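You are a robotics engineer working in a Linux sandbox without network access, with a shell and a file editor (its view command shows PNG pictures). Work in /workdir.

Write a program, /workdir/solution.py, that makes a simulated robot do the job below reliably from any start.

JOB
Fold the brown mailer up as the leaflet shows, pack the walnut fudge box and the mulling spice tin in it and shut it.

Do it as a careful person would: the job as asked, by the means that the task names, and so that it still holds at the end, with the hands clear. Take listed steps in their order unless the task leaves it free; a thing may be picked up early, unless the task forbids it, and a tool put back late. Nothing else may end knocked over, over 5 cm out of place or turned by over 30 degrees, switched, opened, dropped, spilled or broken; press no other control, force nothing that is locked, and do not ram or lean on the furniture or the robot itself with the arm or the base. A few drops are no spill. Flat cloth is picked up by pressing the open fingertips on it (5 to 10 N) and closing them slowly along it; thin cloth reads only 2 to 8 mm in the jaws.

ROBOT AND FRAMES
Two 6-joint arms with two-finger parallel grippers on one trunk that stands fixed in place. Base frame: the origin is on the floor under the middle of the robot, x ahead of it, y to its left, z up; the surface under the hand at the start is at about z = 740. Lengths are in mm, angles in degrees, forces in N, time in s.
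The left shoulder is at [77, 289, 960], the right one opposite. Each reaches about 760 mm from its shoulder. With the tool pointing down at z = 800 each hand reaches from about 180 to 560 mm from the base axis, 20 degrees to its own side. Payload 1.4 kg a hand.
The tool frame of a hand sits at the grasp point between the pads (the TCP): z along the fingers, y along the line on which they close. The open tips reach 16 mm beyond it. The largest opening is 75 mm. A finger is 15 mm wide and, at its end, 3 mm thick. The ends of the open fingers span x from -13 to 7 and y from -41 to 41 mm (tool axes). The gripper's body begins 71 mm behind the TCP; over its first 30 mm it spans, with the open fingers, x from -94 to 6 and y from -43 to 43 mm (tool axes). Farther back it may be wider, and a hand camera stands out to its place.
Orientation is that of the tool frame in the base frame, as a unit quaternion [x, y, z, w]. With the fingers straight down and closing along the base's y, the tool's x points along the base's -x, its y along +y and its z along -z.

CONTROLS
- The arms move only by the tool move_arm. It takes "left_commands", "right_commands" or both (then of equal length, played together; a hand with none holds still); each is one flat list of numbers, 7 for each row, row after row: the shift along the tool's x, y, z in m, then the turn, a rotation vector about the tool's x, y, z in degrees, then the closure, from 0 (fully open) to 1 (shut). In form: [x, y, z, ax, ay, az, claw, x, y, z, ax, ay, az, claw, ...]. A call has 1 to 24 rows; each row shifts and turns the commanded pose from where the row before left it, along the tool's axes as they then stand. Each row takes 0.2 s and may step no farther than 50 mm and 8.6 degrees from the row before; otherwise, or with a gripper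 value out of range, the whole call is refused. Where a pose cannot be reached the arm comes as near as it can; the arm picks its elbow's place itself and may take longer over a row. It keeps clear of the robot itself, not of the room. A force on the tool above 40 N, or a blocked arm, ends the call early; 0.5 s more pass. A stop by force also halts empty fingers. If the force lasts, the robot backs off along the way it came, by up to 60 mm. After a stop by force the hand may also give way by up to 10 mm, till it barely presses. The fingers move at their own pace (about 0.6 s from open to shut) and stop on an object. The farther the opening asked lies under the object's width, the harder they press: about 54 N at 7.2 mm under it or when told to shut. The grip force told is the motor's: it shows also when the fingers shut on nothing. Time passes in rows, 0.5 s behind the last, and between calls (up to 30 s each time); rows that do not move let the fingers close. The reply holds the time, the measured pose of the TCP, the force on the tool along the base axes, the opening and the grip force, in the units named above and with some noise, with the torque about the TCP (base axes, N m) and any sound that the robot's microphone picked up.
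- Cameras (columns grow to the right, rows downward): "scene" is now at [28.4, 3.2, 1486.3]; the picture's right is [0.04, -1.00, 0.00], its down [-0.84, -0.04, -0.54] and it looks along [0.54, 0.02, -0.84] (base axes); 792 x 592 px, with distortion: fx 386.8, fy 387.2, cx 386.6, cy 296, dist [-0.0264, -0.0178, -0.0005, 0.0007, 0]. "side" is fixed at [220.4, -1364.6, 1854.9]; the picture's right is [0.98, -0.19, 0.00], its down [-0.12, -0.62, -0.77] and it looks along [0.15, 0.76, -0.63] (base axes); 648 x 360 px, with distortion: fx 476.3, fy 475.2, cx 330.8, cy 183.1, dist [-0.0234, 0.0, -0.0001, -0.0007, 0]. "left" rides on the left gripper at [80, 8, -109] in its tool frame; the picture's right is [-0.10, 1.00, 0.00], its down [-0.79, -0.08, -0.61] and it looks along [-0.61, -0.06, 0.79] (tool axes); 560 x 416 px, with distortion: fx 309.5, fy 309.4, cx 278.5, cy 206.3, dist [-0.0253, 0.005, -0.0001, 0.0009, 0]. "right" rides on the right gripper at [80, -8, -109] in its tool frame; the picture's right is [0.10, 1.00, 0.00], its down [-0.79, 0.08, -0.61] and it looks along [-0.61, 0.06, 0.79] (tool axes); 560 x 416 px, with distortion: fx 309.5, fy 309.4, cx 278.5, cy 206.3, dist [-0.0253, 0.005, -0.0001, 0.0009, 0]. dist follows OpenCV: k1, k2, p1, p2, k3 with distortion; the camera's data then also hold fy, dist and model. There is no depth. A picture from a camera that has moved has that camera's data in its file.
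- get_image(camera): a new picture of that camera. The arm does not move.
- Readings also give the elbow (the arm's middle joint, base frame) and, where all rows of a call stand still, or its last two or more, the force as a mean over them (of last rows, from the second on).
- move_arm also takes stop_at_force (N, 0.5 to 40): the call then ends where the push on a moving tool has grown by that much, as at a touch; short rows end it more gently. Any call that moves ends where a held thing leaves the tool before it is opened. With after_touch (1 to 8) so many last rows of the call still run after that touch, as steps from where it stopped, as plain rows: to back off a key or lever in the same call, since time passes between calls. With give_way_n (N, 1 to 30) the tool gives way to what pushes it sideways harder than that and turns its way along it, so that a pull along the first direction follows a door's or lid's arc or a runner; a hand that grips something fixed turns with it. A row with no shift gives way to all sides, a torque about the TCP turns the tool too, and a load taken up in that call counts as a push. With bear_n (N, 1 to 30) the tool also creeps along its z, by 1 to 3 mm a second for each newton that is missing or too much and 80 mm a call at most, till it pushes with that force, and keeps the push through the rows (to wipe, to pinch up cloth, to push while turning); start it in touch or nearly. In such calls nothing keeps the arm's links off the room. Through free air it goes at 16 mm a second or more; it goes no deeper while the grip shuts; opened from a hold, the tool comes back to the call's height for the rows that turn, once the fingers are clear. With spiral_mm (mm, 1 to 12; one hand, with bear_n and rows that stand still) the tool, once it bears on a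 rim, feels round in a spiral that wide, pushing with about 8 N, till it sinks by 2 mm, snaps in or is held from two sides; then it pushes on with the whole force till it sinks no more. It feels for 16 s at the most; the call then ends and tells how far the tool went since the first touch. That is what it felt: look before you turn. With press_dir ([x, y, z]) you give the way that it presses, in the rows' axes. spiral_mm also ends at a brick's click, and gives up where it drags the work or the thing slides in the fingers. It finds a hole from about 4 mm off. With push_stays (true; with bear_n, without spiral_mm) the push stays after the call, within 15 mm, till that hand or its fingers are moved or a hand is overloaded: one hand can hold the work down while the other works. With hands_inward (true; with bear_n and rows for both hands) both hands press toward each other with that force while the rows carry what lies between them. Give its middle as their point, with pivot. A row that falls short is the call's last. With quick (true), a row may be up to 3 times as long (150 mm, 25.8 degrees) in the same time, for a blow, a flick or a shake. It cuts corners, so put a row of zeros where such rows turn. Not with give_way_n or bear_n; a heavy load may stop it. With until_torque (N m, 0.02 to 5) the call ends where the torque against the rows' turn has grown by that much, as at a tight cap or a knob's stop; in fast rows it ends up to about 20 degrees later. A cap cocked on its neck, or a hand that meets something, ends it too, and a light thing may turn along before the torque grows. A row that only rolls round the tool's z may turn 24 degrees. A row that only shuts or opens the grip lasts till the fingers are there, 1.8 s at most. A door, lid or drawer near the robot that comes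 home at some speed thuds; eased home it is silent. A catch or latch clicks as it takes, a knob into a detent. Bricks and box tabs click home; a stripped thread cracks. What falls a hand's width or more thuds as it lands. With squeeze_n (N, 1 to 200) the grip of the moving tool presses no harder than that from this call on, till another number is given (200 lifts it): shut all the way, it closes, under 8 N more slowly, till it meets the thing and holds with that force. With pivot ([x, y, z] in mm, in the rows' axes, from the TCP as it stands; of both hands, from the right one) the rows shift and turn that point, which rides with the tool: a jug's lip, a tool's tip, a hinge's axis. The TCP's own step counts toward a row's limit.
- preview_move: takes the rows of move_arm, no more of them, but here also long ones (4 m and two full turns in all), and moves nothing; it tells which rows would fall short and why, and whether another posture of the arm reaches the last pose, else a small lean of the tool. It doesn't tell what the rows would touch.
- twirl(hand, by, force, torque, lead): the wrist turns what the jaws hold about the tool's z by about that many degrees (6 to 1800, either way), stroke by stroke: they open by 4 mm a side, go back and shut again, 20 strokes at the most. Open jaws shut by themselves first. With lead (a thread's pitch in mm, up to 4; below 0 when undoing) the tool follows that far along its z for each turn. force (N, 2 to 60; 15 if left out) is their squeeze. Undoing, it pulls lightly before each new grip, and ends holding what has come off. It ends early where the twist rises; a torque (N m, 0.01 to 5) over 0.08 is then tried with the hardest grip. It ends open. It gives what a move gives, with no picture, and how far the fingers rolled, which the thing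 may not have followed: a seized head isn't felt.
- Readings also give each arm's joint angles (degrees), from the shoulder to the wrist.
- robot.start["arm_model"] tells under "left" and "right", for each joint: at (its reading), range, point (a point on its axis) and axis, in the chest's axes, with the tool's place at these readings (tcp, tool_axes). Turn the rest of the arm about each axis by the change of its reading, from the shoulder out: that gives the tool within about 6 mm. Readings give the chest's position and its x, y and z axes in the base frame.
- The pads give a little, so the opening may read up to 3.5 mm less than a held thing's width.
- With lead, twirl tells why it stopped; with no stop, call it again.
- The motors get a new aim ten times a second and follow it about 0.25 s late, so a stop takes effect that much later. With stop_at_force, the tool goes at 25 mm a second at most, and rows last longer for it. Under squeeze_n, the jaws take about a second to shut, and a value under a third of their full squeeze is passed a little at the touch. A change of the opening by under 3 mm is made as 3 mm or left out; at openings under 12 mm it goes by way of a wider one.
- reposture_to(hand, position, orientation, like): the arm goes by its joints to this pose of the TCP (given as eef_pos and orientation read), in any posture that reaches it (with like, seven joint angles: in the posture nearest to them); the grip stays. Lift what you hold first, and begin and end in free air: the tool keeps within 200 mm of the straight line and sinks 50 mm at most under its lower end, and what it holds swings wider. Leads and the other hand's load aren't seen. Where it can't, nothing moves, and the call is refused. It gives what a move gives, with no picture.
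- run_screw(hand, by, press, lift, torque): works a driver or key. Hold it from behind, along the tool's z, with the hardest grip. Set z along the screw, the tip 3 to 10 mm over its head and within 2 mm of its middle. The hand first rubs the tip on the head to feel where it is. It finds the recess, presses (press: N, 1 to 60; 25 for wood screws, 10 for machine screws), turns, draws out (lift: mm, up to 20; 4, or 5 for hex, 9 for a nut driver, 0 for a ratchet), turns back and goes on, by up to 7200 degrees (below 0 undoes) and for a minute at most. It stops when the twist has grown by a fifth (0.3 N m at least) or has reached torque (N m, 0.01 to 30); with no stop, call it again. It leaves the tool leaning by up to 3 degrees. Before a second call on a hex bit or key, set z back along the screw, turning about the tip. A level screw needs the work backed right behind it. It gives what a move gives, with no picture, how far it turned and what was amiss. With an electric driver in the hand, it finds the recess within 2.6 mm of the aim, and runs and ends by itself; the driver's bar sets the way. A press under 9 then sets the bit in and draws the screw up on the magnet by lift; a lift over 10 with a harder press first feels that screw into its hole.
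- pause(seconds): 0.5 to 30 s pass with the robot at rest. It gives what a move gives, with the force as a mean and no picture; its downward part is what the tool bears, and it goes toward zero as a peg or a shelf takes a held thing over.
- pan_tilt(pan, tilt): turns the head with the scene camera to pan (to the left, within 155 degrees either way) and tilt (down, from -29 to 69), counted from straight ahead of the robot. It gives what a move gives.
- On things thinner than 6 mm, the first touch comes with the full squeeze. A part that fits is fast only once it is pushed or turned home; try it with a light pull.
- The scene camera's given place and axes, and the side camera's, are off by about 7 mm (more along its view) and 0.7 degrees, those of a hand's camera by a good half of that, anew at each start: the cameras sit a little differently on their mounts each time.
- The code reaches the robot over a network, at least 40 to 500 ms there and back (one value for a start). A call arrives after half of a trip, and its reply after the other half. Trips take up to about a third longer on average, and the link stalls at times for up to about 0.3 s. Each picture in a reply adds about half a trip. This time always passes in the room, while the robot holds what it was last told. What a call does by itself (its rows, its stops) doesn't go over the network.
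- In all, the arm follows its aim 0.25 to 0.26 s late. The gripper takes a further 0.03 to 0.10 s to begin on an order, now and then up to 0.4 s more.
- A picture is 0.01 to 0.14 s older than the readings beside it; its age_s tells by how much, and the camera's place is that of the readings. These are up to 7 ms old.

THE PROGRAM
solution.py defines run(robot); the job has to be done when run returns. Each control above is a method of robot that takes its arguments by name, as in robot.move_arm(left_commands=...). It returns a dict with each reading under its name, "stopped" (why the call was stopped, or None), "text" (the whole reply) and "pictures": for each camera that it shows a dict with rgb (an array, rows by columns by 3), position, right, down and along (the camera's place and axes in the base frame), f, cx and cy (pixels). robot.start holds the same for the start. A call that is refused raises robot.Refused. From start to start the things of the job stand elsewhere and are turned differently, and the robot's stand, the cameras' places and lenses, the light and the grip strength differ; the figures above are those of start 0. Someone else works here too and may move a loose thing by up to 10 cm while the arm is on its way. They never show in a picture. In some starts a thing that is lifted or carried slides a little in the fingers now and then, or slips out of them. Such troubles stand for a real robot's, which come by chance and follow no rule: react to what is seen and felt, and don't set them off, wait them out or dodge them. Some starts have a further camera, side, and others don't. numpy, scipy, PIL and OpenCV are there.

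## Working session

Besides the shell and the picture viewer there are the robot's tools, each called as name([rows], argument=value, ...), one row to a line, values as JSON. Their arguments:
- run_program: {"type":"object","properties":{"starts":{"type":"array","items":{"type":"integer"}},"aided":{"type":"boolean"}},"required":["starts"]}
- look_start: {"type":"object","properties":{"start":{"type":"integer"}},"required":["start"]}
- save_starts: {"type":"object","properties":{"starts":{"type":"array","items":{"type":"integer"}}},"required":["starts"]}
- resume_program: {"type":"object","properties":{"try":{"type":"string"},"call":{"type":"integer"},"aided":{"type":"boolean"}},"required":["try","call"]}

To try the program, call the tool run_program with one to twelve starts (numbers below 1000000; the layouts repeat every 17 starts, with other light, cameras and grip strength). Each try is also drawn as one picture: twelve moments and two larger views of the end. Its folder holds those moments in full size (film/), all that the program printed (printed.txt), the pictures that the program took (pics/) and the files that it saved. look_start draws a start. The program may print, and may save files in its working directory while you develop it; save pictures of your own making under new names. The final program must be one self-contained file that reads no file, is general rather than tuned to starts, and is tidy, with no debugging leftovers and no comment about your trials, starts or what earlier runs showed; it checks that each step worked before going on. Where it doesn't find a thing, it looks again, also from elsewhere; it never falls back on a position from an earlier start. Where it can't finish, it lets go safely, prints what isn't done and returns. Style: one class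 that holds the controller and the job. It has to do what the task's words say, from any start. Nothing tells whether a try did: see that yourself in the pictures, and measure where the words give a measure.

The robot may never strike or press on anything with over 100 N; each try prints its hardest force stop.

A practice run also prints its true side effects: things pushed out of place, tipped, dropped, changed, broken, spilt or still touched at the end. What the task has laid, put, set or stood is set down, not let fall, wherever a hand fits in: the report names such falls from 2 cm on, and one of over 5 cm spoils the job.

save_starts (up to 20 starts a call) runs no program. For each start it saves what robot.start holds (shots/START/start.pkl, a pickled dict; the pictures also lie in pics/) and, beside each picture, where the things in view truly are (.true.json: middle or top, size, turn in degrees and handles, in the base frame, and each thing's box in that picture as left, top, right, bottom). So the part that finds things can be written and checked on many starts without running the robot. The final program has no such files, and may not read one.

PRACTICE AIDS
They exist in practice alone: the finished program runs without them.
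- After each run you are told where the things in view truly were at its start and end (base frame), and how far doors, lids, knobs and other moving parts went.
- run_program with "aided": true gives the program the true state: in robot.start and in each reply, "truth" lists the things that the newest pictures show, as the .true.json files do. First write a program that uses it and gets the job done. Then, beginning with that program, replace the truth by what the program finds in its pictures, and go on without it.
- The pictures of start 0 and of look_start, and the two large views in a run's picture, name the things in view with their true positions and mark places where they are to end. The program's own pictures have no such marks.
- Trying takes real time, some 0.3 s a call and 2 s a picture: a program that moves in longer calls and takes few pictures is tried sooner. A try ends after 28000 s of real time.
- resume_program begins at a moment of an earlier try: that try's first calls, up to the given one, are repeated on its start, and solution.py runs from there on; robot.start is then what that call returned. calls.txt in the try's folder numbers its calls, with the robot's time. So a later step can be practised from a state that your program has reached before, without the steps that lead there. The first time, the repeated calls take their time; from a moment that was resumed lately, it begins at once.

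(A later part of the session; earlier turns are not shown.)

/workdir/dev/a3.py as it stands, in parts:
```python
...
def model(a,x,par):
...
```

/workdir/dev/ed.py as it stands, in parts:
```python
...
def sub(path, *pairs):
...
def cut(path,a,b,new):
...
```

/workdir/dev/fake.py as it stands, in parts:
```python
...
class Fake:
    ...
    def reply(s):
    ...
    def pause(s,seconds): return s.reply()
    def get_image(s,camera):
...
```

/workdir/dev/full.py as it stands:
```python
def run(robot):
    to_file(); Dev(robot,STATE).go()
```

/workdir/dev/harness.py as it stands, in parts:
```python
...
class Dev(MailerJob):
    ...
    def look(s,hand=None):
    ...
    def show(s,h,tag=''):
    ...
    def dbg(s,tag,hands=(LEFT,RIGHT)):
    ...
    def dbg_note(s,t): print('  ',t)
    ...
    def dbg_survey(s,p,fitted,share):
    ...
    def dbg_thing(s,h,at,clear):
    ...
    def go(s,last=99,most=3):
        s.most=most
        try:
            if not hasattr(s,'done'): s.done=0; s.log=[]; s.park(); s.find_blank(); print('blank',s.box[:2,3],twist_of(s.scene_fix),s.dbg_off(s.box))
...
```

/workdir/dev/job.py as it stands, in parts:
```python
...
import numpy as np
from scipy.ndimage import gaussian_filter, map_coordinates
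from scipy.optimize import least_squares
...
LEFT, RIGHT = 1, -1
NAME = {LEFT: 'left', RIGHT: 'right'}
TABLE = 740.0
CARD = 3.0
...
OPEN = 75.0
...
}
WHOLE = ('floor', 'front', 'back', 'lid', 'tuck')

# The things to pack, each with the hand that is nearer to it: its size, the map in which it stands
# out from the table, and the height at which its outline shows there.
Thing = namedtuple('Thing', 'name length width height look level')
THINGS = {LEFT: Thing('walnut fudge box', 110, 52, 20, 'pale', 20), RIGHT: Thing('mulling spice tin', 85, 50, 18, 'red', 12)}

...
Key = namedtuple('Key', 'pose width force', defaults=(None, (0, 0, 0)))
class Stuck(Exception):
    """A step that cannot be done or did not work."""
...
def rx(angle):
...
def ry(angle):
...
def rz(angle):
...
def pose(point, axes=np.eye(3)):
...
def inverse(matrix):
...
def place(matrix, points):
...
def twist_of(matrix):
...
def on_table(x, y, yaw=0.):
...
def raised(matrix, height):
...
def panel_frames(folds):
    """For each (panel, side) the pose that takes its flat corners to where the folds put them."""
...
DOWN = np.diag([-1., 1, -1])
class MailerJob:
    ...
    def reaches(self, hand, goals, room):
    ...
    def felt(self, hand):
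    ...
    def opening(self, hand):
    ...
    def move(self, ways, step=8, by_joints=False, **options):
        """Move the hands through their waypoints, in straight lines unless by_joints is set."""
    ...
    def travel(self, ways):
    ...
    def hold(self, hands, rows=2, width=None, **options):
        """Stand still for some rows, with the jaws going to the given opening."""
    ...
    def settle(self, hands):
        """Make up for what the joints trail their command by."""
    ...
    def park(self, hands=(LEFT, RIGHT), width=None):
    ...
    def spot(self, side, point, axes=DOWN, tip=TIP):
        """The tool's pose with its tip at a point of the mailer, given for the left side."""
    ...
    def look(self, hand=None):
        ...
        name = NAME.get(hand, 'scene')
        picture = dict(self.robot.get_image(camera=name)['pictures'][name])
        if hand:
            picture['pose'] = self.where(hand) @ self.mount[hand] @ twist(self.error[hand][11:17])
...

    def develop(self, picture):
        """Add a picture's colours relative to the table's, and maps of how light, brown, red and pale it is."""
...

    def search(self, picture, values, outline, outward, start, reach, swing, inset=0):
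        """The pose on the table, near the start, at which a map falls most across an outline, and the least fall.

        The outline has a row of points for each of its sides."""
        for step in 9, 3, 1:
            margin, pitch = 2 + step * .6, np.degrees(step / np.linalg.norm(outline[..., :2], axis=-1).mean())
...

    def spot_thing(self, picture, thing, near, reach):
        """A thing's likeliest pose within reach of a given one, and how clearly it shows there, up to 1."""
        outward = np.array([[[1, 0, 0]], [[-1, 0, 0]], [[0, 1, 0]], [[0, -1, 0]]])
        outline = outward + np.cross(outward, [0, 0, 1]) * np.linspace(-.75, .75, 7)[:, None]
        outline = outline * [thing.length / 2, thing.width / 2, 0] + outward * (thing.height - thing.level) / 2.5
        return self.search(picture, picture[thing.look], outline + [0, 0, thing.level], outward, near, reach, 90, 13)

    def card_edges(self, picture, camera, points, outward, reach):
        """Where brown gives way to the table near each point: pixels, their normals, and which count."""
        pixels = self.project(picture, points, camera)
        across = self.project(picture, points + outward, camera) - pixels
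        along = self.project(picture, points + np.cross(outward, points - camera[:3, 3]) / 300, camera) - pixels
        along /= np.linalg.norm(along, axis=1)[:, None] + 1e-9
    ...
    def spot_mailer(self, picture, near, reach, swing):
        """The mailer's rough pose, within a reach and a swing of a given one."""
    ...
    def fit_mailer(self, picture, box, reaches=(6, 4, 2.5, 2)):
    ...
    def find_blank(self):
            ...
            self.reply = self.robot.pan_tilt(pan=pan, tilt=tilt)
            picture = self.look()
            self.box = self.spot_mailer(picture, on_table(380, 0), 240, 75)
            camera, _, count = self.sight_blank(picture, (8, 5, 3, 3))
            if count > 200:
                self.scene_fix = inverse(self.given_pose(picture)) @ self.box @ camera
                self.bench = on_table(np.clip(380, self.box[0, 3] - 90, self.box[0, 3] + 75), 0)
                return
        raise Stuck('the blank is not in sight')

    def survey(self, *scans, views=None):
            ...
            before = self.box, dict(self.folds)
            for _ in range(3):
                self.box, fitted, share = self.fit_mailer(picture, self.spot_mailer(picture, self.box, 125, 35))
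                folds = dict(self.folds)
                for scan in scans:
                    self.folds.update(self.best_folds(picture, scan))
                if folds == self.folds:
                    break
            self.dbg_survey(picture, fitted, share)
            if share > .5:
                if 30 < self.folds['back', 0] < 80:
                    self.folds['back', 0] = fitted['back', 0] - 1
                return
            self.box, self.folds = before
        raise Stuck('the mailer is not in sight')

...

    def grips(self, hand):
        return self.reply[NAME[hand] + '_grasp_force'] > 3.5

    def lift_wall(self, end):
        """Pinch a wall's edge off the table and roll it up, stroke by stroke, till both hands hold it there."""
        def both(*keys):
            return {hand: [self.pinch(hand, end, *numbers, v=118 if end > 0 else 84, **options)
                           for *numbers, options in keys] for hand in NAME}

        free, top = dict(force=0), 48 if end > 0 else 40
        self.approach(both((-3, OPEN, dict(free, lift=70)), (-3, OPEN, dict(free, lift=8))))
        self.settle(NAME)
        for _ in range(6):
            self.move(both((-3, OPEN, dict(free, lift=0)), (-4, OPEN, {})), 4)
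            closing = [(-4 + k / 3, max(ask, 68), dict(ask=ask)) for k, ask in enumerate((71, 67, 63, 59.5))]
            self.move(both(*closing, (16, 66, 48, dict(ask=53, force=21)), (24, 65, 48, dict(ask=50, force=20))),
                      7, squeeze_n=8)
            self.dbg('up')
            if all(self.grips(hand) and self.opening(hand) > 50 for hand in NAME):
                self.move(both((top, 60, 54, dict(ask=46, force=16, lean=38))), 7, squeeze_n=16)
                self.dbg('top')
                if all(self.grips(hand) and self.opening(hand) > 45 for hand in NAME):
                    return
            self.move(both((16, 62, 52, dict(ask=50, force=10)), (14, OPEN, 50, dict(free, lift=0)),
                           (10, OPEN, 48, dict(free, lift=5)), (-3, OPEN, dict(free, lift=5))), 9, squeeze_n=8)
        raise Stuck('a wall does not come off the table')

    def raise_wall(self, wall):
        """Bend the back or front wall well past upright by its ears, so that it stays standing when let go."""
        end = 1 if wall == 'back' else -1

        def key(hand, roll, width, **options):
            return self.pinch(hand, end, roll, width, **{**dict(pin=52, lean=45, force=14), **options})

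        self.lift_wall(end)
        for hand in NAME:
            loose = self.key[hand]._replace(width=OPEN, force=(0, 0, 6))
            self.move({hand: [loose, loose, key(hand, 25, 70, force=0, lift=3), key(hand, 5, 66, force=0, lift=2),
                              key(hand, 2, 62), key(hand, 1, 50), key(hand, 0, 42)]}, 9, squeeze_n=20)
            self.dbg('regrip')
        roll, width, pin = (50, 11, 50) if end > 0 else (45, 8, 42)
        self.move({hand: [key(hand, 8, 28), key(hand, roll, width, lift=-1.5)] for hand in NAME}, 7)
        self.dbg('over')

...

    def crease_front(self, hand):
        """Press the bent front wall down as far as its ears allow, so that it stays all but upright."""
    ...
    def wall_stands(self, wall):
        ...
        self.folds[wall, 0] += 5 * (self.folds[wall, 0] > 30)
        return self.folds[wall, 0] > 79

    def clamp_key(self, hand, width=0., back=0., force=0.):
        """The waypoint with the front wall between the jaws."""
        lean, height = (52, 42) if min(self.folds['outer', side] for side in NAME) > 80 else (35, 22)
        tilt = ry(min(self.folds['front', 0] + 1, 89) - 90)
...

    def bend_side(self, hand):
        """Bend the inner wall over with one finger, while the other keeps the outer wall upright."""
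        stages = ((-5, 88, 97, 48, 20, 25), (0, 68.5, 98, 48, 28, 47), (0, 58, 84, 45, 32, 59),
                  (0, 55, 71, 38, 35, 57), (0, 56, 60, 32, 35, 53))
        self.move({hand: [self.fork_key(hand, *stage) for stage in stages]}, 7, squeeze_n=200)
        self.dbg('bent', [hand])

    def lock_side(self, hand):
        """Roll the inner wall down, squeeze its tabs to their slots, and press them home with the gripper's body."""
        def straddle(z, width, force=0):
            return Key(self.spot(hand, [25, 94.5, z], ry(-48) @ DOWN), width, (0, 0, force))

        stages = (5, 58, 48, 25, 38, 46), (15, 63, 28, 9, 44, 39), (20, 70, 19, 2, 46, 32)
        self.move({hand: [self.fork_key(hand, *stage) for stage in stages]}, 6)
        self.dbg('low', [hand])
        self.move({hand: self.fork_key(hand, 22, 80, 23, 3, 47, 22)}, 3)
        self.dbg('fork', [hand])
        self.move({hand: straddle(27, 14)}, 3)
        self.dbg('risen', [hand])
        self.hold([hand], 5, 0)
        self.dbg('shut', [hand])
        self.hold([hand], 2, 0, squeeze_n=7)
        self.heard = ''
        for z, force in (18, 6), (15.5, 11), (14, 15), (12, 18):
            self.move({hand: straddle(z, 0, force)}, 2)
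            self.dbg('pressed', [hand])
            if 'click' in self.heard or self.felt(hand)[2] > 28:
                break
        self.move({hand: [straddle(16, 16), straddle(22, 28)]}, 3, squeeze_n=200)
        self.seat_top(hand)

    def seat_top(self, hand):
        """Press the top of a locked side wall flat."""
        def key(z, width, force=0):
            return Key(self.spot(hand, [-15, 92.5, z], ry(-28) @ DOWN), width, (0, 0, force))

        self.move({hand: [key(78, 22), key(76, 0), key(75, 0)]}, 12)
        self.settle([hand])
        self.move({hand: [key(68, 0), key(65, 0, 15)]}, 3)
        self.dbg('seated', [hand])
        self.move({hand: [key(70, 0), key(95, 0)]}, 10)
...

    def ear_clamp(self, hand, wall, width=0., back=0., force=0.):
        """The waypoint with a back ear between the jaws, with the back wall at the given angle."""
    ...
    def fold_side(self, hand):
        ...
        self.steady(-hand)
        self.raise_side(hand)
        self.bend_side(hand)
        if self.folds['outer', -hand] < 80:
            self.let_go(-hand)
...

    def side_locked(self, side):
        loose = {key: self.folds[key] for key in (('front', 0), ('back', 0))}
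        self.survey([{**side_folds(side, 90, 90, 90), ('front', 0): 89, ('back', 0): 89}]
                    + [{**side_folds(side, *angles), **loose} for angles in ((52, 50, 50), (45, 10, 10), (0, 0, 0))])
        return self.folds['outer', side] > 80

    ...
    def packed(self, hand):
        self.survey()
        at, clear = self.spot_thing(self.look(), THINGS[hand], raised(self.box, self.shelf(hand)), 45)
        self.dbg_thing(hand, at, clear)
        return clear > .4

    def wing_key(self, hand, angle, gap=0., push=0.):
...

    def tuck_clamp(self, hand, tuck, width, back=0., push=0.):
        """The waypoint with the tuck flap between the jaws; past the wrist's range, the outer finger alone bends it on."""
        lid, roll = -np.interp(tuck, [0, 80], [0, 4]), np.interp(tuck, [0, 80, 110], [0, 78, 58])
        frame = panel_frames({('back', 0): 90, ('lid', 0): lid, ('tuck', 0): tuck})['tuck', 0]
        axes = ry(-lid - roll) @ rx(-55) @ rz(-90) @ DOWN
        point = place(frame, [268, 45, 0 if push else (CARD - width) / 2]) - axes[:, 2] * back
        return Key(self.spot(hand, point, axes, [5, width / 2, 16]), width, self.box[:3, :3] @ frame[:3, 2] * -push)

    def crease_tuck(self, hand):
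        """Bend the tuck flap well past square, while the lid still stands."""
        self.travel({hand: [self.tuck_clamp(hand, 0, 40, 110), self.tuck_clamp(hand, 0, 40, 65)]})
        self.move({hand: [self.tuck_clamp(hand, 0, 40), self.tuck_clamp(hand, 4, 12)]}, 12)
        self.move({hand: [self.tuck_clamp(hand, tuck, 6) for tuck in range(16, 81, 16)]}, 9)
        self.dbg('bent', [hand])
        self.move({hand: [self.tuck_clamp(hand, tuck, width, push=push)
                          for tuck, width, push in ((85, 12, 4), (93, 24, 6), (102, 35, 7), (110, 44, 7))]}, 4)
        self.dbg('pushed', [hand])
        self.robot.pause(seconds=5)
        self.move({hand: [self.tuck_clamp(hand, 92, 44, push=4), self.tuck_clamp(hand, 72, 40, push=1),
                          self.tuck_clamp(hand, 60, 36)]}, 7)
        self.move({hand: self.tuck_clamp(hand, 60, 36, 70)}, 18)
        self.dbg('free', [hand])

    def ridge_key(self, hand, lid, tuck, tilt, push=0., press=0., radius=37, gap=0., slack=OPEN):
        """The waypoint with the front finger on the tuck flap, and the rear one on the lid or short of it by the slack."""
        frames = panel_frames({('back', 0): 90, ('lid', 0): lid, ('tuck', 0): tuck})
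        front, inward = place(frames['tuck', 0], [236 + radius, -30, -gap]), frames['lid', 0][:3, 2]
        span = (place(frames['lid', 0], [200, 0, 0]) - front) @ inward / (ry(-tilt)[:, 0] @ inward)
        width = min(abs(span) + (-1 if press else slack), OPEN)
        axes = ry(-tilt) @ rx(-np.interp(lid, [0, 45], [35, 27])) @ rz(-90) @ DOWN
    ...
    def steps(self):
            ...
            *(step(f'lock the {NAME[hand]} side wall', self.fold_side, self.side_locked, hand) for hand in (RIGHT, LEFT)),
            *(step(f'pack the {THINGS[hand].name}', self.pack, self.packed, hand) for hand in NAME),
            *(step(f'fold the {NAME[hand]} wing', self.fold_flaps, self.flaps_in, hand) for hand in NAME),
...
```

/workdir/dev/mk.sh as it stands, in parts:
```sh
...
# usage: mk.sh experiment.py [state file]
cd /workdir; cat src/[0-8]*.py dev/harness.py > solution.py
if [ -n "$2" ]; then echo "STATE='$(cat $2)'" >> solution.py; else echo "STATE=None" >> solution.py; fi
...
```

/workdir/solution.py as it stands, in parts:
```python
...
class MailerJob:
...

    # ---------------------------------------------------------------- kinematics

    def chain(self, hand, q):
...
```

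```bash
cd /workdir/dev && cat > p2.py <<'E'
from ed import *
# ---- seeing
sub('2',"""        picture = dict(self.robot.get_image(camera=name)['pictures'][name])
""","""        reply = self.robot.get_image(camera=name)
        self.reply, picture = {**self.reply, **reply}, dict(reply['pictures'][name])
""",
"""    def spot_thing(self, picture, thing, near, reach):
        \"\"\"A thing's likeliest pose within reach of a given one, and how clearly it shows there, up to 1.\"\"\"
        outward = np.array([[[1, 0, 0]], [[-1, 0, 0]], [[0, 1, 0]], [[0, -1, 0]]])
        outline = outward + np.cross(outward, [0, 0, 1]) * np.linspace(-.75, .75, 7)[:, None]
""","""    def spot_thing(self, picture, thing, near, reach):
        \"\"\"A thing's likeliest pose within reach of a given one, and how clearly it shows there, up to 1.

        From close by, a frame printed on it is the better mark, since the hand's shadow does not hide it.\"\"\"
        outward = np.array([[[1, 0, 0]], [[-1, 0, 0]], [[0, 1, 0]], [[0, -1, 0]]])
        outline = outward + np.cross(outward, [0, 0, 1]) * np.linspace(-.75, .75, 7)[:, None]
        if thing.frame and np.linalg.norm((picture['pose'] - near)[:3, 3]) < 260:
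            light = np.log(picture['light'])
            ink = maximum_filter(grey_closing(light, 7) - light, 5) / .25
            outline = outline * [thing.length / 2 - thing.frame - 3, thing.width / 2 - thing.frame - 3, 0]
            return self.search(picture, ink, outline + [0, 0, thing.height], -outward, near, reach, 45, 3, (2, 1))
""",
"reach, swing, inset=0):","reach, swing, inset=0, steps=(9, 3, 1)):","for step in 9, 3, 1:","for step in steps:",
"""            for _ in range(3):
                self.box, fitted, share = self.fit_mailer(picture, self.spot_mailer(picture, self.box, 125, 35))
                folds = dict(self.folds)
                for scan in scans:
                    self.folds.update(self.best_folds(picture, scan))
                if folds == self.folds:
                    break
            self.dbg_survey(picture, fitted, share)
            if share > .5:
                if 30 < self.folds['back', 0] < 80:
                    self.folds['back', 0] = fitted['back', 0] - 1
                return
            self.box, self.folds = before
""","""            for near, reach, swing in (self.box, 125, 35), (self.home, 300, 90):
                self.box = near
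                for _ in range(3):
                    self.box, fitted, share = self.fit_mailer(picture, self.spot_mailer(picture, self.box, reach, swing))
                    folds = dict(self.folds)
                    for scan in scans:
                        self.folds.update(self.best_folds(picture, scan))
                    if folds == self.folds:
                        break
                self.dbg_survey(picture, fitted, share)
                if share > .5:
                    if self.folds['back', 0] > 30 and not any(map(self.locked, NAME)):
                        self.folds['back', 0] = fitted['back', 0] - 1
                    return
                self.box, self.folds = before[0], dict(before[1])
""")
sub('0',"import gaussian_filter, map_coordinates","import gaussian_filter, grey_closing, map_coordinates, maximum_filter",
"""# out from the table, and the height at which its outline shows there.
Thing = namedtuple('Thing', 'name length width height look level')
THINGS = {LEFT: Thing('walnut fudge box', 110, 52, 20, 'pale', 20), RIGHT: Thing('mulling spice tin', 85, 50, 18, 'red', 12)}""",
"""# out from the table, the height at which its outline shows there, and the inset of a frame printed on it.
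Thing = namedtuple('Thing', 'name length width height look level frame')
THINGS = {LEFT: Thing('walnut fudge box', 110, 52, 20, 'pale', 20, 4.5),
          RIGHT: Thing('mulling spice tin', 85, 50, 18, 'red', 12, None)}""")
sub('7',"""        at, clear = self.spot_thing(self.look(), THINGS[hand], raised(self.box, self.shelf(hand)), 45)
        self.dbg_thing(hand, at, clear)
        return clear > .4
""","""        picture = self.look()
        at, inside = self.spot_thing(picture, THINGS[hand], raised(self.box, self.shelf(hand)), 45)
        self.dbg_thing(hand, at, inside)
        at, outside = self.spot_thing(picture, THINGS[hand], on_table(410, 370 * hand), 260)
        self.dbg_note(f'outside {outside:.2f} {at[:2, 3]}')
        return inside > .4 and (outside < .62 or np.abs(place(inverse(self.box), at[:3, 3])[:2]).max() < 100)
""")
# ---- walls
cut('5',"    def lift_wall(","    def crease_front(",'''    def lift_wall(self, end):
        """Pinch a wall's edge off the table, take a deeper hold of it hand by hand, and roll it half way up."""
        def keys(hands, *stages):
            return {hand: [self.pinch(hand, end, *numbers, v=118 if end > 0 else 84, **options)
                           for *numbers, options in stages] for hand in hands}

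        def held(width):
            return all(self.reply[NAME[hand] + '_grasp_force'] > 3.5 and self.opening(hand) > width for hand in NAME)

        free = dict(force=0)
        self.approach(keys(NAME, (-3, OPEN, dict(free, lift=70)), (-3, OPEN, dict(free, lift=8))))
        self.settle(NAME)
        for _ in range(6):
            self.move(keys(NAME, (-3, OPEN, dict(free, lift=0)), (-4, OPEN, dict(force=12))), 4)
            self.dbg('pin')
            closing = [(-4 + k / 3, max(ask, 68), dict(ask=ask)) for k, ask in enumerate((75, 71, 67, 63, 59.5))]
            self.move(keys(NAME, *closing, (16, 66, 48, dict(ask=53, force=21)), (24, 65, 48, dict(ask=50, force=18))),
                      7, squeeze_n=8)
            self.dbg('up')
            for hand in NAME:
                if held(48):
                    self.move(keys([hand], (24, 68, 50, dict(ask=70, force=6)), (20, 68, 51, dict(force=3)),
                                   (11, 66, 52, dict(force=8)), *[(11, 59, 53, dict(ask=48, force=14))] * 4), 6, squeeze_n=14)
                    self.dbg('deeper')
            if held(48):
                self.move(keys(NAME, (38 if end > 0 else 33, 57, 54, dict(ask=46, force=14, lean=38))), 7, squeeze_n=18)
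                self.dbg('top')
                if held(44):
                    return
            self.move(keys(NAME, (16, 62, 52, dict(ask=50, force=10)), (14, OPEN, 50, dict(free, lift=0)),
                           (10, OPEN, 48, dict(free, lift=5)), (-3, OPEN, dict(free, lift=5))), 9, squeeze_n=8)
        raise Stuck('a wall does not come off the table')

    def raise_wall(self, wall):
        """Bend the back or front wall well past upright by its ears, so that it stays standing when let go."""
        end = 1 if wall == 'back' else -1

        def key(hand, roll, width, **options):
            return self.pinch(hand, end, roll, width, **{**dict(pin=52, lean=45, force=14), **options})

        def regrip(hand):
            loose = self.key[hand]._replace(width=OPEN, force=(0, 0, 6))
            self.move({hand: [loose, loose, key(hand, 20, 70, force=0, lift=3), key(hand, 5, 66, force=0, lift=2),
                              key(hand, 2, 62), key(hand, 1, 50), *[key(hand, 0, 42)] * 3]}, 9, squeeze_n=20)
            self.dbg('regrip')

        def release(hands):
            self.move({hand: [key(hand, min(roll, 44), 30), key(hand, min(roll, 42), 50), key(hand, 38, 66, force=0, lift=0),
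                              key(hand, 38, 66, force=0, lift=7, pin=pin)] for hand in hands}, 2.5 if LEFT in hands else 6)
            self.dbg('loose')
            self.move({hand: key(hand, 38, 66, force=0, lift=20, v=190, pin=pin) for hand in hands}, 20)

        if self.folds[wall, 0] < 15:
            self.lift_wall(end)
        else:
            self.approach({hand: [key(hand, 20, OPEN, force=0, lift=lift, v=215) for lift in (80, 15)] for hand in NAME})
            self.move({hand: key(hand, 20, OPEN, force=0, lift=6) for hand in NAME}, 15)
        for _ in range(3):
            for hand in NAME:
                regrip(hand)
            if max(map(self.opening, NAME)) < 50:
                break
            self.move({hand: key(hand, 34, self.opening(hand), ask=42) for hand in NAME}, 7)
            self.dbg('stroke')
        else:
            raise Stuck('the fingers do not get under the ears')
        most, width, pin = (50, 11, 50) if end > 0 else (45, 8, 42)
        roll = next((roll for roll in range(most, 38, -2)
                     if all(self.reaches(hand, [key(hand, roll, width).pose], 5) for hand in NAME)), 38)
        self.move({hand: [key(hand, 8, 28), key(hand, roll, width, lift=-1.5)] for hand in NAME}, 7)
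        self.dbg(f'over {roll}')
        if max(map(self.opening, NAME)) > 25:
            raise Stuck('the jaws have jammed on an ear')
        if end > 0:
            self.robot.pause(seconds=9)
            release(NAME)
        else:
            release([RIGHT])
            self.crease_front(RIGHT)
            release([LEFT])

''')
cut('5',"    def grips(","    def lift_wall(","")
sub('5',"return self.folds[wall, 0] > 79","return self.folds[wall, 0] > 76")
# ---- sides
sub('6',"if min(self.folds['outer', side] for side in NAME) > 80 else","if all(map(self.locked, NAME)) else")
cut('6',"    def bend_side(","    def ear_clamp(",'''    def bend_side(self, hand):
        """Bend the inner wall over with one finger, while the other keeps the outer wall upright.

        A side that has been bent before and has sprung open is caught between the open fingers instead."""
        stages = [(0, 58, 84, 45, 32, 59), (0, 55, 71, 38, 35, 57), (0, 56, 60, 32, 35, 53)]
        if self.folds['top', hand] + self.folds['inner', hand] < 50:
            self.raise_side(hand)
            stages = [(-5, 88, 97, 48, 20, 25), (0, 68.5, 98, 48, 28, 47), *stages]
        else:
            self.travel({hand: [self.fork_key(hand, 0, 175, z, 55, 25, OPEN) for z in (160, 95)]})
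            self.move({hand: [self.fork_key(hand, 0, v, z, 55, 25, OPEN) for v, z in ((140, 73), (107, 73), (90, 92))]}, 10)
            stages = [(0, 63, 95, 50, 28, 72), *stages]
        self.move({hand: [self.fork_key(hand, *stage) for stage in stages]}, 7, squeeze_n=200)
        self.dbg('bent', [hand])

    def lock_side(self, hand):
        """Roll the inner wall down, squeeze its tabs to their slots, and press them home with the gripper's body.

        The finger rises as it pushes, so that the tabs ride over the floor instead of jamming on it."""
        def straddle(z, width, force=0):
            return Key(self.spot(hand, [25, 94.5, z], ry(-48) @ DOWN), width, (0, 0, force))

        self.heard = ''
        self.move({hand: [self.fork_key(hand, 5, 58, 48, 25, 38, 46), self.fork_key(hand, 15, 63, 28, 9, 44, 39)]}, 6)
        for rise in 3, 6, 9:
            self.move({hand: [self.fork_key(hand, 17, 65, 24, 6, 45, 37), self.fork_key(hand, 20, 70, 18, 2, 46, 32)]},
                      6, squeeze_n=200)
            self.dbg('low', [hand])
            self.move({hand: [self.fork_key(hand, 21, 73, 20 + rise, 2, 46, 29), self.fork_key(hand, 22, 80, 23 + rise, 3, 47, 22),
                              straddle(27 + rise, 14)]}, 3)
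            self.dbg('risen', [hand])
            self.hold([hand], 5, 0)
            self.dbg('shut', [hand])
            if self.opening(hand) < 13:
                self.hold([hand], 2, 0, squeeze_n=7)
                for z, force in (18, 6), (15.5, 11), (14, 15), (12, 18):
                    self.move({hand: straddle(z, 0, force)}, 2)
                    self.dbg('pressed', [hand])
                    if self.felt(hand)[2] > (20 if 'click' in self.heard else 28):
                        break
                self.move({hand: straddle(17, 16)}, 3, squeeze_n=200)
            if 'click' in self.heard:
                self.move({hand: [straddle(20, 40), straddle(24, 44)]}, 4)
                self.move({hand: straddle(100, 44)}, 20)
                self.dbg('off', [hand])
                return
        raise Stuck('the tabs do not click home')

    def seat_tops(self):
        """Press the tops of the locked side walls flat."""
        def keys(*stages):
            return {hand: [Key(self.spot(hand, [-15, 92.5, z], rx(-15) @ ry(-28) @ DOWN), 0, (0, 0, force))
                           for z, force in stages] for hand in NAME}

        self.approach(keys((130, 0), (80, 0)))
        self.move(keys((73, 0)))
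        self.settle(NAME)
        self.move(keys((68, 0), (65, 14)), 3)
        self.dbg('seated')
        self.move(keys((70, 0), (120, 0)), 12)

''')
sub('6',"""        self.raise_side(hand)
        self.bend_side(hand)
        if self.folds['outer', -hand] < 80:""","""        self.bend_side(hand)
        if not self.locked(-hand):""",
"    def side_locked(self, side):","    def locked(self, side):\n        return self.folds['outer', side] > 80\n\n    def side_locked(self, side):",
"for angles in ((52, 50, 50), (45, 10, 10), (0, 0, 0))])\n        return self.folds['outer', side] > 80",
"for angles in SPRUNG])\n        return self.locked(side)")
sub('0',"WHOLE = ('floor', 'front', 'back', 'lid', 'tuck')\n","""WHOLE = ('floor', 'front', 'back', 'lid', 'tuck')
# How a side's outer wall, top and inner wall may lie when it is not locked.
SPRUNG = (52, 50, 50), (20, 55, 45), (45, 10, 10), (0, 0, 0)
""")
sub('8',"            *(step(f'pack the","            step('press the side walls home', self.seat_tops, lambda: self.side_locked(LEFT)),\n            *(step(f'pack the")
# ---- tuck
cut('7',"    def tuck_clamp(","    def ridge_key(",'''    def tuck_clamp(self, hand, tuck, width, back=0., push=0.):
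        """The waypoint with the tuck flap's edge between the jaws; past the wrist's range, the outer finger alone bends it on."""
        frame = panel_frames({('back', 0): 90, ('tuck', 0): tuck})['tuck', 0]
        axes = ry(-min(tuck, 66)) @ rx(-55) @ rz(-90) @ DOWN
        point = place(frame, [277, 45, 0 if push else (CARD - width) / 2]) - axes[:, 2] * back
        return Key(self.spot(hand, point, axes, [5, width / 2, 16]), width, self.box[:3, :3] @ frame[:3, 2] * -push)

    def crease_tuck(self, hand):
        """Bend the tuck flap well past square, while the lid still stands."""
        most = self.dbg_most
        self.travel({hand: [self.tuck_clamp(hand, 0, 40, 110), self.tuck_clamp(hand, 0, 40, 65)]})
        self.move({hand: self.tuck_clamp(hand, 0, 40)}, 12)
        self.settle([hand])
        self.move({hand: [self.tuck_clamp(hand, 2, 16), *(self.tuck_clamp(hand, tuck, 5) for tuck in range(6, 67, 12))]}, 9)
        self.dbg('bent', [hand])
        self.move({hand: [self.tuck_clamp(hand, tuck, 8 + (tuck - 66) / 3, push=tuck / 25)
                          for tuck in np.linspace(72, most, 6)]}, 4)
        self.dbg('pushed', [hand])
        self.show(hand)
        self.settle([hand])
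        self.robot.pause(seconds=5)
        self.dbg('dwelt', [hand])
        self.trim[hand] = np.zeros(6)
        self.move({hand: [self.tuck_clamp(hand, 95, 36, push=2), self.tuck_clamp(hand, 75, 40, push=.5),
                          self.tuck_clamp(hand, 62, 44)]}, 7)
        self.move({hand: self.tuck_clamp(hand, 62, 44, 70)}, 18)
        self.dbg('free', [hand])

''')
sub('dev/harness.py',"        s.most=most\n","        s.most=most; s.dbg_most=getattr(s,'tuck_most',None) or (112,122,132)[int(s.model[LEFT]['at'][0]*10)%3]\n")
E
python3 p2.py; cd ..; dev/mk.sh dev/full.py; cd dev; cat > v6.py <<'E'
from fake import *
import pp,time
j=Fake(4).k
for p in pp.load('061'):
    if p['hand']==1 and p['n']>70 and 'walnut fudge box' in p['seen'] and p['tools'][1][0][2,3]<830:
        t=p['truth']['walnut fudge box']; j.develop(p); T=on_table(*t['centre'][:2],t['yaw']); out=[]
        for near in (T@pose([15,-10,0],rz(8)),T@pose([-30,20,0],rz(-20)),T@pose([0,110,0])):
            t0=time.time(); at,c=j.spot_thing(p,THINGS[1],near,45); e=twist_of(inverse(T)@at)[[0,1,5]]; out.append(f'{e} {c:.2f}')
        print(p['id'],*out,f'{time.time()-t0:.1f}s')
E
python3 v6.py
```

```text
061s0:29 [ 0.4 19.3  0.6] 0.95 [ 0.1 18.6 -0.7] 0.95 [-25.6  63.6 -37. ] 0.03 0.3s
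061s0:34 [ 1.4 19.3  0.6] 0.95 [ 2.1 18.7  0.7] 0.95 [-21.7  65.8 -40. ] 0.08 0.2s
061s14:29 [2.4 6.2 0.6] 0.95 [2.3 6.8 0.7] 0.95 [-22.   66.9  44.4] 0.01 0.3s
061s14:34 [2.4 6.2 0.6] 0.96 [3.2 5.6 0.7] 0.96 [-19.   66.4  42.9] 0.01 0.2s
061s15:29 [15.  12.   2.1] 0.89 [15.  12.   2.2] 0.89 [ 29.   66.  -14.8] -0.00 0.3s
061s15:34 [14.  12.  -0.9] 0.90 [14.  12.  -0.7] 0.90 [ 33.  73. -37.] 0.00 0.2s
061s15:62 [ 10.9 -12.9   0.6] 0.85 [ 10.4 -12.7   0.7] 0.84 [ 43.6 141.2  20.7] 0.00 0.3s
```

```bash
cd /workdir/dev && cat > p3.py <<'E'
from ed import *
cut('4',"        def keys(*stages):\n            return {hand: [Key(tool(","\n    # ------",'''        def keys(*stages):
            return {hand: [Key(tool(hand, diagonal, swings[diagonal][hand], *stage), 0) for stage in stages] for hand in NAME}

        self.approach(keys((way[0], 12, 55), (way[0], 12, 8)))
        self.move(keys((way[0], 12, 2)))
        self.dbg('down')
        self.hold(NAME, 5, bear_n=2)
        self.dbg('bear'); self.show(LEFT); self.show(RIGHT)
        for box in way:
            self.move(keys((box, -4, 2)), 7, bear_n=2)
            self.dbg('slid'); self.show(LEFT); self.show(RIGHT)
        self.move(keys((goal, 10, 5), (goal, 12, 55)), 10)
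        self.dbg('left'); self.show(LEFT); self.show(RIGHT)
        self.box = goal
''')
E
python3 p3.py; cat > s4.py <<'E'
def run(robot):
    to_file(); Dev(robot,STATE).go(LAST)
E
cd ..; cat > dev/go.sh <<'E'
#!/bin/bash
# go.sh RUNsSTART STATE LAST : build for a resume, and tell the call number
d=$(ls -d /workdir/runs/${1/s/_start}); (echo "LAST=$3"; cat /workdir/dev/s4.py; [ -n "$4" ] && echo "$4") > /workdir/tmp/x.py
/workdir/dev/mk.sh tmp/x.py $d/state_$2.txt; echo $(basename $d) $(grep -h "^== $2:" $d/log.txt $d/printed.txt 2>/dev/null)
E
chmod +x dev/go.sh; dev/go.sh 061s12 3 4
```

```text
!! NO CUT src/4_things.py '        def keys(*stages):\n            return {hand: [Key(to' 
    # ------
061_start12 == 3: call 93 t=186.8 cpu=16
```

```bash
cd /workdir/dev && sed -i 's/"\\n    # ------"/"    # ------"/' p3.py && tail -3 ../src/4_things.py && head -3 ../src/5_fold.py; sed -i 's/"    # ------"/None/' p3.py; python3 p3.py; cd ..; dev/go.sh 061s12 3 4
```

```text
        self.settle(NAME)
        self.move(keys((goal, 8, 1, 0), (goal, 12, 55, 0)), 14)
        self.box = goal

    # ---------------------------------------------------------------- folding

061_start12 == 3: call 93 t=186.8 cpu=16
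```

resume_program(try="061_start12", call=93, aided=true)

```text
start 12: the program ran to its end; ended at 216 s after 14 calls; force stops 0; side effects: none; picture: runs/062_start12/film.png
truly, at the start (base frame, mm): brown mailer middle [325.0, 164.0, 741.0], turned -85.0 degrees; walnut fudge box middle [372.0, 461.0, 750.0], turned -97.0 degrees; brown mailer inside top [329.0, 165.0, 743.0], turned -85.0 degrees; mulling spice tin middle [345.0, -169.0, 749.0], turned -118.0 degrees; brown mailer right front ear middle [247.0, 36.0, 741.0], turned to -0.0 degrees (shut 90.0, open 0.0); brown mailer right outer wall middle [336.0, 35.0, 741.0], turned to -0.0 degrees (shut 90.0, open 0.0); brown mailer right wall top middle [339.0, 0.0, 741.0], turned to 0.0 degrees (shut 90.0, open 0.0); brown mailer right inner wall middle [342.0, -34.0, 741.0], turned to 0.0 degrees (shut 90.0, open 0.0); brown mailer front wall middle [235.0, 157.0, 741.0], turned to 0.0 degrees (shut 90.0, open 0.0); brown mailer left wall top middle [311.0, 329.0, 741.0], turned to 0.0 degrees (shut 90.0, open 0.0); brown mailer right back ear middle [424.0, 51.0, 741.0], turned to 0.0 degrees (shut 90.0, open 0.0); brown mailer left inner wall middle [308.0, 363.0, 741.0], turned to 0.0 degrees (shut 90.0, open 0.0); brown mailer left outer wall middle [314.0, 294.0, 741.0], turned to -0.0 degrees (shut 90.0, open 0.0); brown mailer left front ear middle [226.0, 277.0, 741.0], turned to -0.0 degrees (shut 90.0, open 0.0); brown mailer left back ear middle [403.0, 293.0, 741.0], turned to 0.0 degrees (shut 90.0, open 0.0); brown mailer back wall middle [415.0, 172.0, 741.0], turned to -0.0 degrees (shut 90.0, open 0.0)
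truly, at the end (base frame, mm): brown mailer middle [378.0, -7.0, 742.0], turned -90.0 degrees; walnut fudge box middle [372.0, 461.0, 750.0], turned -97.0 degrees; brown mailer inside top [382.0, -7.0, 743.0], turned -90.0 degrees; mulling spice tin middle [352.0, -394.0, 749.0], turned 179.0 degrees; brown mailer left inner wall middle [378.0, 192.0, 742.0], turned to -0.0 degrees (shut 90.0, open 0.0); brown mailer right inner wall middle [378.0, -206.0, 742.0], turned to 0.0 degrees (shut 90.0, open 0.0); teal t-shirt middle [556.0, -429.0, 774.0], its own corners (two of the hem, then the upper outer ends) [[557.0, -498.0, 742.0], [557.0, -441.0, 741.0], [650.0, -401.0, 741.0], [475.0, -488.0, 745.0]], the middle of its top edge [562.0, -338.0, 741.0], 21% lying open; brown mailer left wall top middle [378.0, 158.0, 742.0], turned to 0.1 degrees (shut 90.0, open 0.0); brown mailer right wall top middle [378.0, -172.0, 742.0], turned to -0.0 degrees (shut 90.0, open 0.0); brown mailer left front ear middle [289.0, 114.0, 742.0], turned to 0.0 degrees (shut 90.0, open 0.0); brown mailer right front ear middle [289.0, -128.0, 742.0], turned to 0.0 degrees (shut 90.0, open 0.0); brown mailer left outer wall middle [378.0, 123.0, 742.0], turned to 0.0 degrees (shut 90.0, open 0.0); brown mailer right outer wall middle [378.0, -137.0, 742.0], turned to 0.0 degrees (shut 90.0, open 0.0); brown mailer left back ear middle [467.0, 114.0, 742.0], turned to 0.2 degrees (shut 90.0, open 0.0); brown mailer right back ear middle [467.0, -128.0, 742.0], turned to 0.0 degrees (shut 90.0, open 0.0)
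truly, parts that move: brown mailer right front ear turns from 90 (shut) to 0 (open) degrees: -0 at the start, -0 to -0 on the way, 0 at the end; brown mailer right outer wall turns from 90 (shut) to 0 (open) degrees: -0 at the start, -0 to -0 on the way, 0 at the end; brown mailer right wall top turns from 90 (shut) to 0 (open) degrees: 0 at the start, 0 to 0.1 on the way, -0 at the end; brown mailer right inner wall turns from 90 (shut) to 0 (open) degrees: 0 at the start, 0 to 0 on the way, 0 at the end; brown mailer front wall turns from 90 (shut) to 0 (open) degrees: 0 at the start, 0 to 0 on the way, 0 at the end; brown mailer left wall top turns from 90 (shut) to 0 (open) degrees: 0 at the start, 0 to 0.1 on the way, 0.1 at the end; brown mailer right back ear turns from 90 (shut) to 0 (open) degrees: 0 at the start, 0 to 0 on the way, 0 at the end; brown mailer left inner wall turns from 90 (shut) to 0 (open) degrees: 0 at the start, 0 to 0 on the way, -0 at the end
LOG  done 4 t 215.6
```

```bash
cd /workdir; cut -c1-200 runs/062_start12/log.txt
```

```text
## lay the blank square
94 true box[325, 165, 5, 0] survey 0.93 off[-0.1 -0.9  0.9]
97 down  | l[66,166,6.5] F[2,1,0] w0 g46 r[-74,-172,2.6] F[-1,-1,0] w0 g18
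98 bear  | l[66,165,2.8] F[0,0,0] w0 g46 r[-74,-172,0.6] F[-1,-1,5] w0 g18
98  l tip [ 73.6 164.6   3.4] err [-1.4  0.6  1.4] rot [-0.1  0.5  0.1] F [-0.1 -0.5 -0.2] w 0.0 g 45.7
98  r tip [ -75.2 -165.     0.7] err [-0.2 -1.  -1.3] rot [0.  0.  0.2] F [-1.3 -0.9  4.8] w 0.0 g 18.1
99 slid  | l[60,152,1.1] F[2,2,2] w0 g46 r[-64,-160,0.4] F[-2,-3,3] w0 g18
99  l tip [ 64.  152.6   1.8] err [ 5.   4.6 -0.2] rot [ 0.9 -0.6 -0.3] F [2.4 2.3 2.4] w 0.0 g 45.9
99  r tip [ -62.8 -154.1    0.5] err [-3.8 -6.1 -1.5] rot [-1.   0.7 -0.1] F [-1.9 -2.9  2.8] w 0.0 g 18.4
100 slid box[336, 125, 5, 0] | l[61,152,0.7] F[-2,3,2] w0 g47 r[-62,-160,1.0] F[-1,2,4] w0 g18
100  l tip [ 75.  110.    1.4] err [ 2.3  8.3 -0.6] rot [ 2.1 -0.3 -0.3] F [-2.2  2.9  2.5] w 0.0 g 46.8
100  r tip [ -55.8 -193.8    1.1] err [-2.9 -2.6 -0.9] rot [-0.4  0.5 -0. ] F [-1.   1.9  3.8] w 0.0 g 18.1
101 slid box[350, 80, 3, 0] | l[60,151,0.5] F[1,3,2] w0 g46 r[-59,-160,1.3] F[0,1,3] w0 g19
101  l tip [89.  61.5  1.2] err [ 2.6  6.3 -0.8] rot [ 1.5 -0.2  0.1] F [0.6 2.9 2.2] w 0.0 g 46.0
101  r tip [ -49.6 -238.4    1.4] err [-3.  -4.1 -0.6] rot [-0.6  0.6 -0.2] F [-0.1  0.9  2.8] w 0.0 g 18.8
102 slid box[363, 36, 2, 0] | l[63,150,0.3] F[-2,3,3] w0 g46 r[-59,-160,1.6] F[-1,1,2] w0 g18
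102  l tip [102.5  13.9   1. ] err [ 2.4  5.3 -1. ] rot [ 1.2 -0.1 -0.2] F [-1.6  3.1  2.7] w 0.0 g 46.2
102  r tip [ -44.1 -281.7    1.7] err [-3.7 -4.3 -0.3] rot [-0.7  0.4 -0.3] F [-0.6  1.2  2.3] w 0.0 g 18.0
103 slid box[377, -5, 1, 0] | l[63,151,0.4] F[-2,5,2] w0 g46 r[-59,-159,1.8] F[0,2,5] w0 g18
103  l tip [115.1 -29.3   1.1] err [ 1.4  8.7 -0.9] rot [ 2.2 -0.1 -0.3] F [-2.4  4.6  2. ] w 0.0 g 46.1
103  r tip [ -36.8 -322.2    1.9] err [-2.7 -1.9 -0.1] rot [-0.1  0.4 -0.3] F [-0.1  2.2  5. ] w 0.0 g 18.4
104 left box[378, -7, 0, 0] | l[75,163,51.8] F[0,0,-1] w0 g46 r[-72,-174,53.6] F[0,0,-2] w0 g18
104  l tip [131.7 -21.7  52.4] err [ 0.5  2.  -2.6] rot [0.3 0.6 0.3] F [ 0.3 -0.4 -1. ] w 0.0 g 46.0
104  r tip [ -52.9 -336.2   53.8] err [-1.2 -1.6 -1.2] rot [ 0.1 -0.1 -0.1] F [ 0.1 -0.1 -1.6] w 0.0 g 18.5
106 true  survey 0.92 off[2.2 1.8 1. ]
== 4: call 107 t=215.6 cpu=3
LOG 1:1 2:1 3:1 4:1 t 215.6
```

```bash
cd /workdir/dev && cat > p4.py <<'E'
from ed import *
cut('4',"        self.move(keys((way[0], 12, 2)))",None,'''        self.move(keys(*[(way[0], 12, 2)] * 6, *((box, -3, 2) for box in way)), 7, bear_n=2)
        self.dbg('slid')
        self.move(keys((goal, 10, 5), (goal, 12, 55)), 10)
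        self.box = goal
''')
E
python3 p4.py; cd ..; cat > tmp/y.py <<'E'
def run(robot):
    to_file(); d=Dev(robot,STATE); h=LEFT
    g=pose([330,300,TABLE+16+20],DOWN); d.travel({h:[Key(raised(g,60),0),g]}); d.hold([h],3); d.show(h,'above')
    d.hold([h],12,bear_n=2); d.show(h,'bear'); print(d.reply['text'][-200:])
    d.hold([h],3); d.show(h,'plain')
    d.move({h:raised(g,40)}); d.show(h,'up')
    c=d.command[h]; d.reply=d.robot.reposture_to(hand='left',position=c[:3,3].tolist(),orientation=Rotation.from_matrix(c[:3,:3]).as_quat().tolist(),like=list(d.reply['left_joint angles'])); d.show(h,'reposture'); print(d.robot.t)
    d.move({h:[raised(g,20),raised(g,40)]}); d.show(h,'up again'); print(d.robot.t)
    d.park(); d.go(6)
E
dev/mk.sh tmp/y.py runs/061_start12/state_3.txt
```

```text
(no output)
```

resume_program(try="061_start12", call=93, aided=true)

```text
start 12: the program ran to its end; ended at 379 s after 69 calls; force stops 0; side effects: none; picture: runs/063_start12/film.png
truly, at the start (base frame, mm): brown mailer middle [325.0, 164.0, 741.0], turned -85.0 degrees; walnut fudge box middle [372.0, 461.0, 750.0], turned -97.0 degrees; brown mailer inside top [329.0, 165.0, 743.0], turned -85.0 degrees; mulling spice tin middle [345.0, -169.0, 749.0], turned -118.0 degrees; brown mailer right front ear middle [247.0, 36.0, 741.0], turned to -0.0 degrees (shut 90.0, open 0.0); brown mailer right outer wall middle [336.0, 35.0, 741.0], turned to -0.0 degrees (shut 90.0, open 0.0); brown mailer right wall top middle [339.0, 0.0, 741.0], turned to 0.0 degrees (shut 90.0, open 0.0); brown mailer right inner wall middle [342.0, -34.0, 741.0], turned to 0.0 degrees (shut 90.0, open 0.0); brown mailer front wall middle [235.0, 157.0, 741.0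], turned to 0.0 degrees (shut 90.0, open 0.0); brown mailer left wall top middle [311.0, 329.0, 741.0], turned to 0.0 degrees (shut 90.0, open 0.0); brown mailer right back ear middle [424.0, 51.0, 741.0], turned to 0.0 degrees (shut 90.0, open 0.0); brown mailer left inner wall middle [308.0, 363.0, 741.0], turned to 0.0 degrees (shut 90.0, open 0.0); brown mailer left outer wall middle [314.0, 294.0, 741.0], turned to -0.0 degrees (shut 90.0, open 0.0); brown mailer left front ear middle [226.0, 277.0, 741.0], turned to -0.0 degrees (shut 90.0, open 0.0); brown mailer left back ear middle [403.0, 293.0, 741.0], turned to 0.0 degrees (shut 90.0, open 0.0); brown mailer back wall middle [415.0, 172.0, 741.0], turned to -0.0 degrees (shut 90.0, open 0.0)
truly, at the end (base frame, mm): brown mailer middle [360.0, -14.0, 742.0], turned -98.0 degrees; walnut fudge box middle [372.0, 461.0, 750.0], turned -97.0 degrees; brown mailer inside top [364.0, -14.0, 743.0], turned -98.0 degrees; mulling spice tin middle [352.0, -394.0, 749.0], turned 179.0 degrees; brown mailer right inner wall middle [331.0, -211.0, 742.0], turned to -0.5 degrees (shut 90.0, open 0.0); brown mailer left inner wall middle [389.0, 183.0, 742.0], turned to 1.2 degrees (shut 90.0, open 0.0); teal t-shirt middle [556.0, -429.0, 774.0], its own corners (two of the hem, then the upper outer ends) [[557.0, -498.0, 742.0], [557.0, -441.0, 741.0], [650.0, -401.0, 741.0], [475.0, -488.0, 745.0]], the middle of its top edge [562.0, -338.0, 741.0], 21% lying open; brown mailer right wall top middle [336.0, -177.0, 742.0], turned to 0.4 degrees (shut 90.0, open 0.0); brown mailer left front ear middle [315.0, 115.0, 771.0], turned to -1.8 degrees (shut 90.0, open 0.0); brown mailer left wall top middle [384.0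, 149.0, 742.0], turned to 0.5 degrees (shut 90.0, open 0.0); brown mailer right front ear middle [279.0, -124.0, 771.0], turned to -1.7 degrees (shut 90.0, open 0.0); brown mailer right outer wall middle [341.0, -142.0, 742.0], turned to 0.0 degrees (shut 90.0, open 0.0); brown mailer right lid wing middle [474.0, -142.0, 839.0], turned to -12.7 degrees (shut 90.0, open 0.0); brown mailer right back ear middle [417.0, -145.0, 767.0], turned to 1.0 degrees (shut 90.0, open 0.0); brown mailer left outer wall middle [379.0, 115.0, 741.0], turned to -0.0 degrees (shut 90.0, open 0.0); brown mailer left back ear middle [449.0, 95.0, 769.0], turned to 9.1 degrees (shut 90.0, open 0.0)
truly, parts that move: brown mailer right front ear turns from 90 (shut) to 0 (open) degrees: -0 at the start, -6.8 to 4.8 on the way, -1.7 at the end; brown mailer right outer wall turns from 90 (shut) to 0 (open) degrees: -0 at the start, -0.2 to 1.2 on the way, 0 at the end; brown mailer right wall top turns from 90 (shut) to 0 (open) degrees: 0 at the start, 0 to 1.3 on the way, 0.4 at the end; brown mailer right inner wall turns from 90 (shut) to 0 (open) degrees: 0 at the start, -0.5 to 0 on the way, -0.5 at the end; brown mailer front wall turns from 90 (shut) to 0 (open) degrees: 0 at the start, 0 to 139.5 on the way, 82.6 at the end; brown mailer left wall top turns from 90 (shut) to 0 (open) degrees: 0 at the start, 0 to 1.9 on the way, 0.5 at the end; brown mailer right back ear turns from 90 (shut) to 0 (open) degrees: 0 at the start, -6.9 to 8.1 on the way, 1 at the end; brown mailer left inner wall turns from 90 (shut) to 0 (open) degrees: 0 at the start, 0 to 1.4 on the way, 1.2 at the end
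LOG  done 6 t 378.8
```

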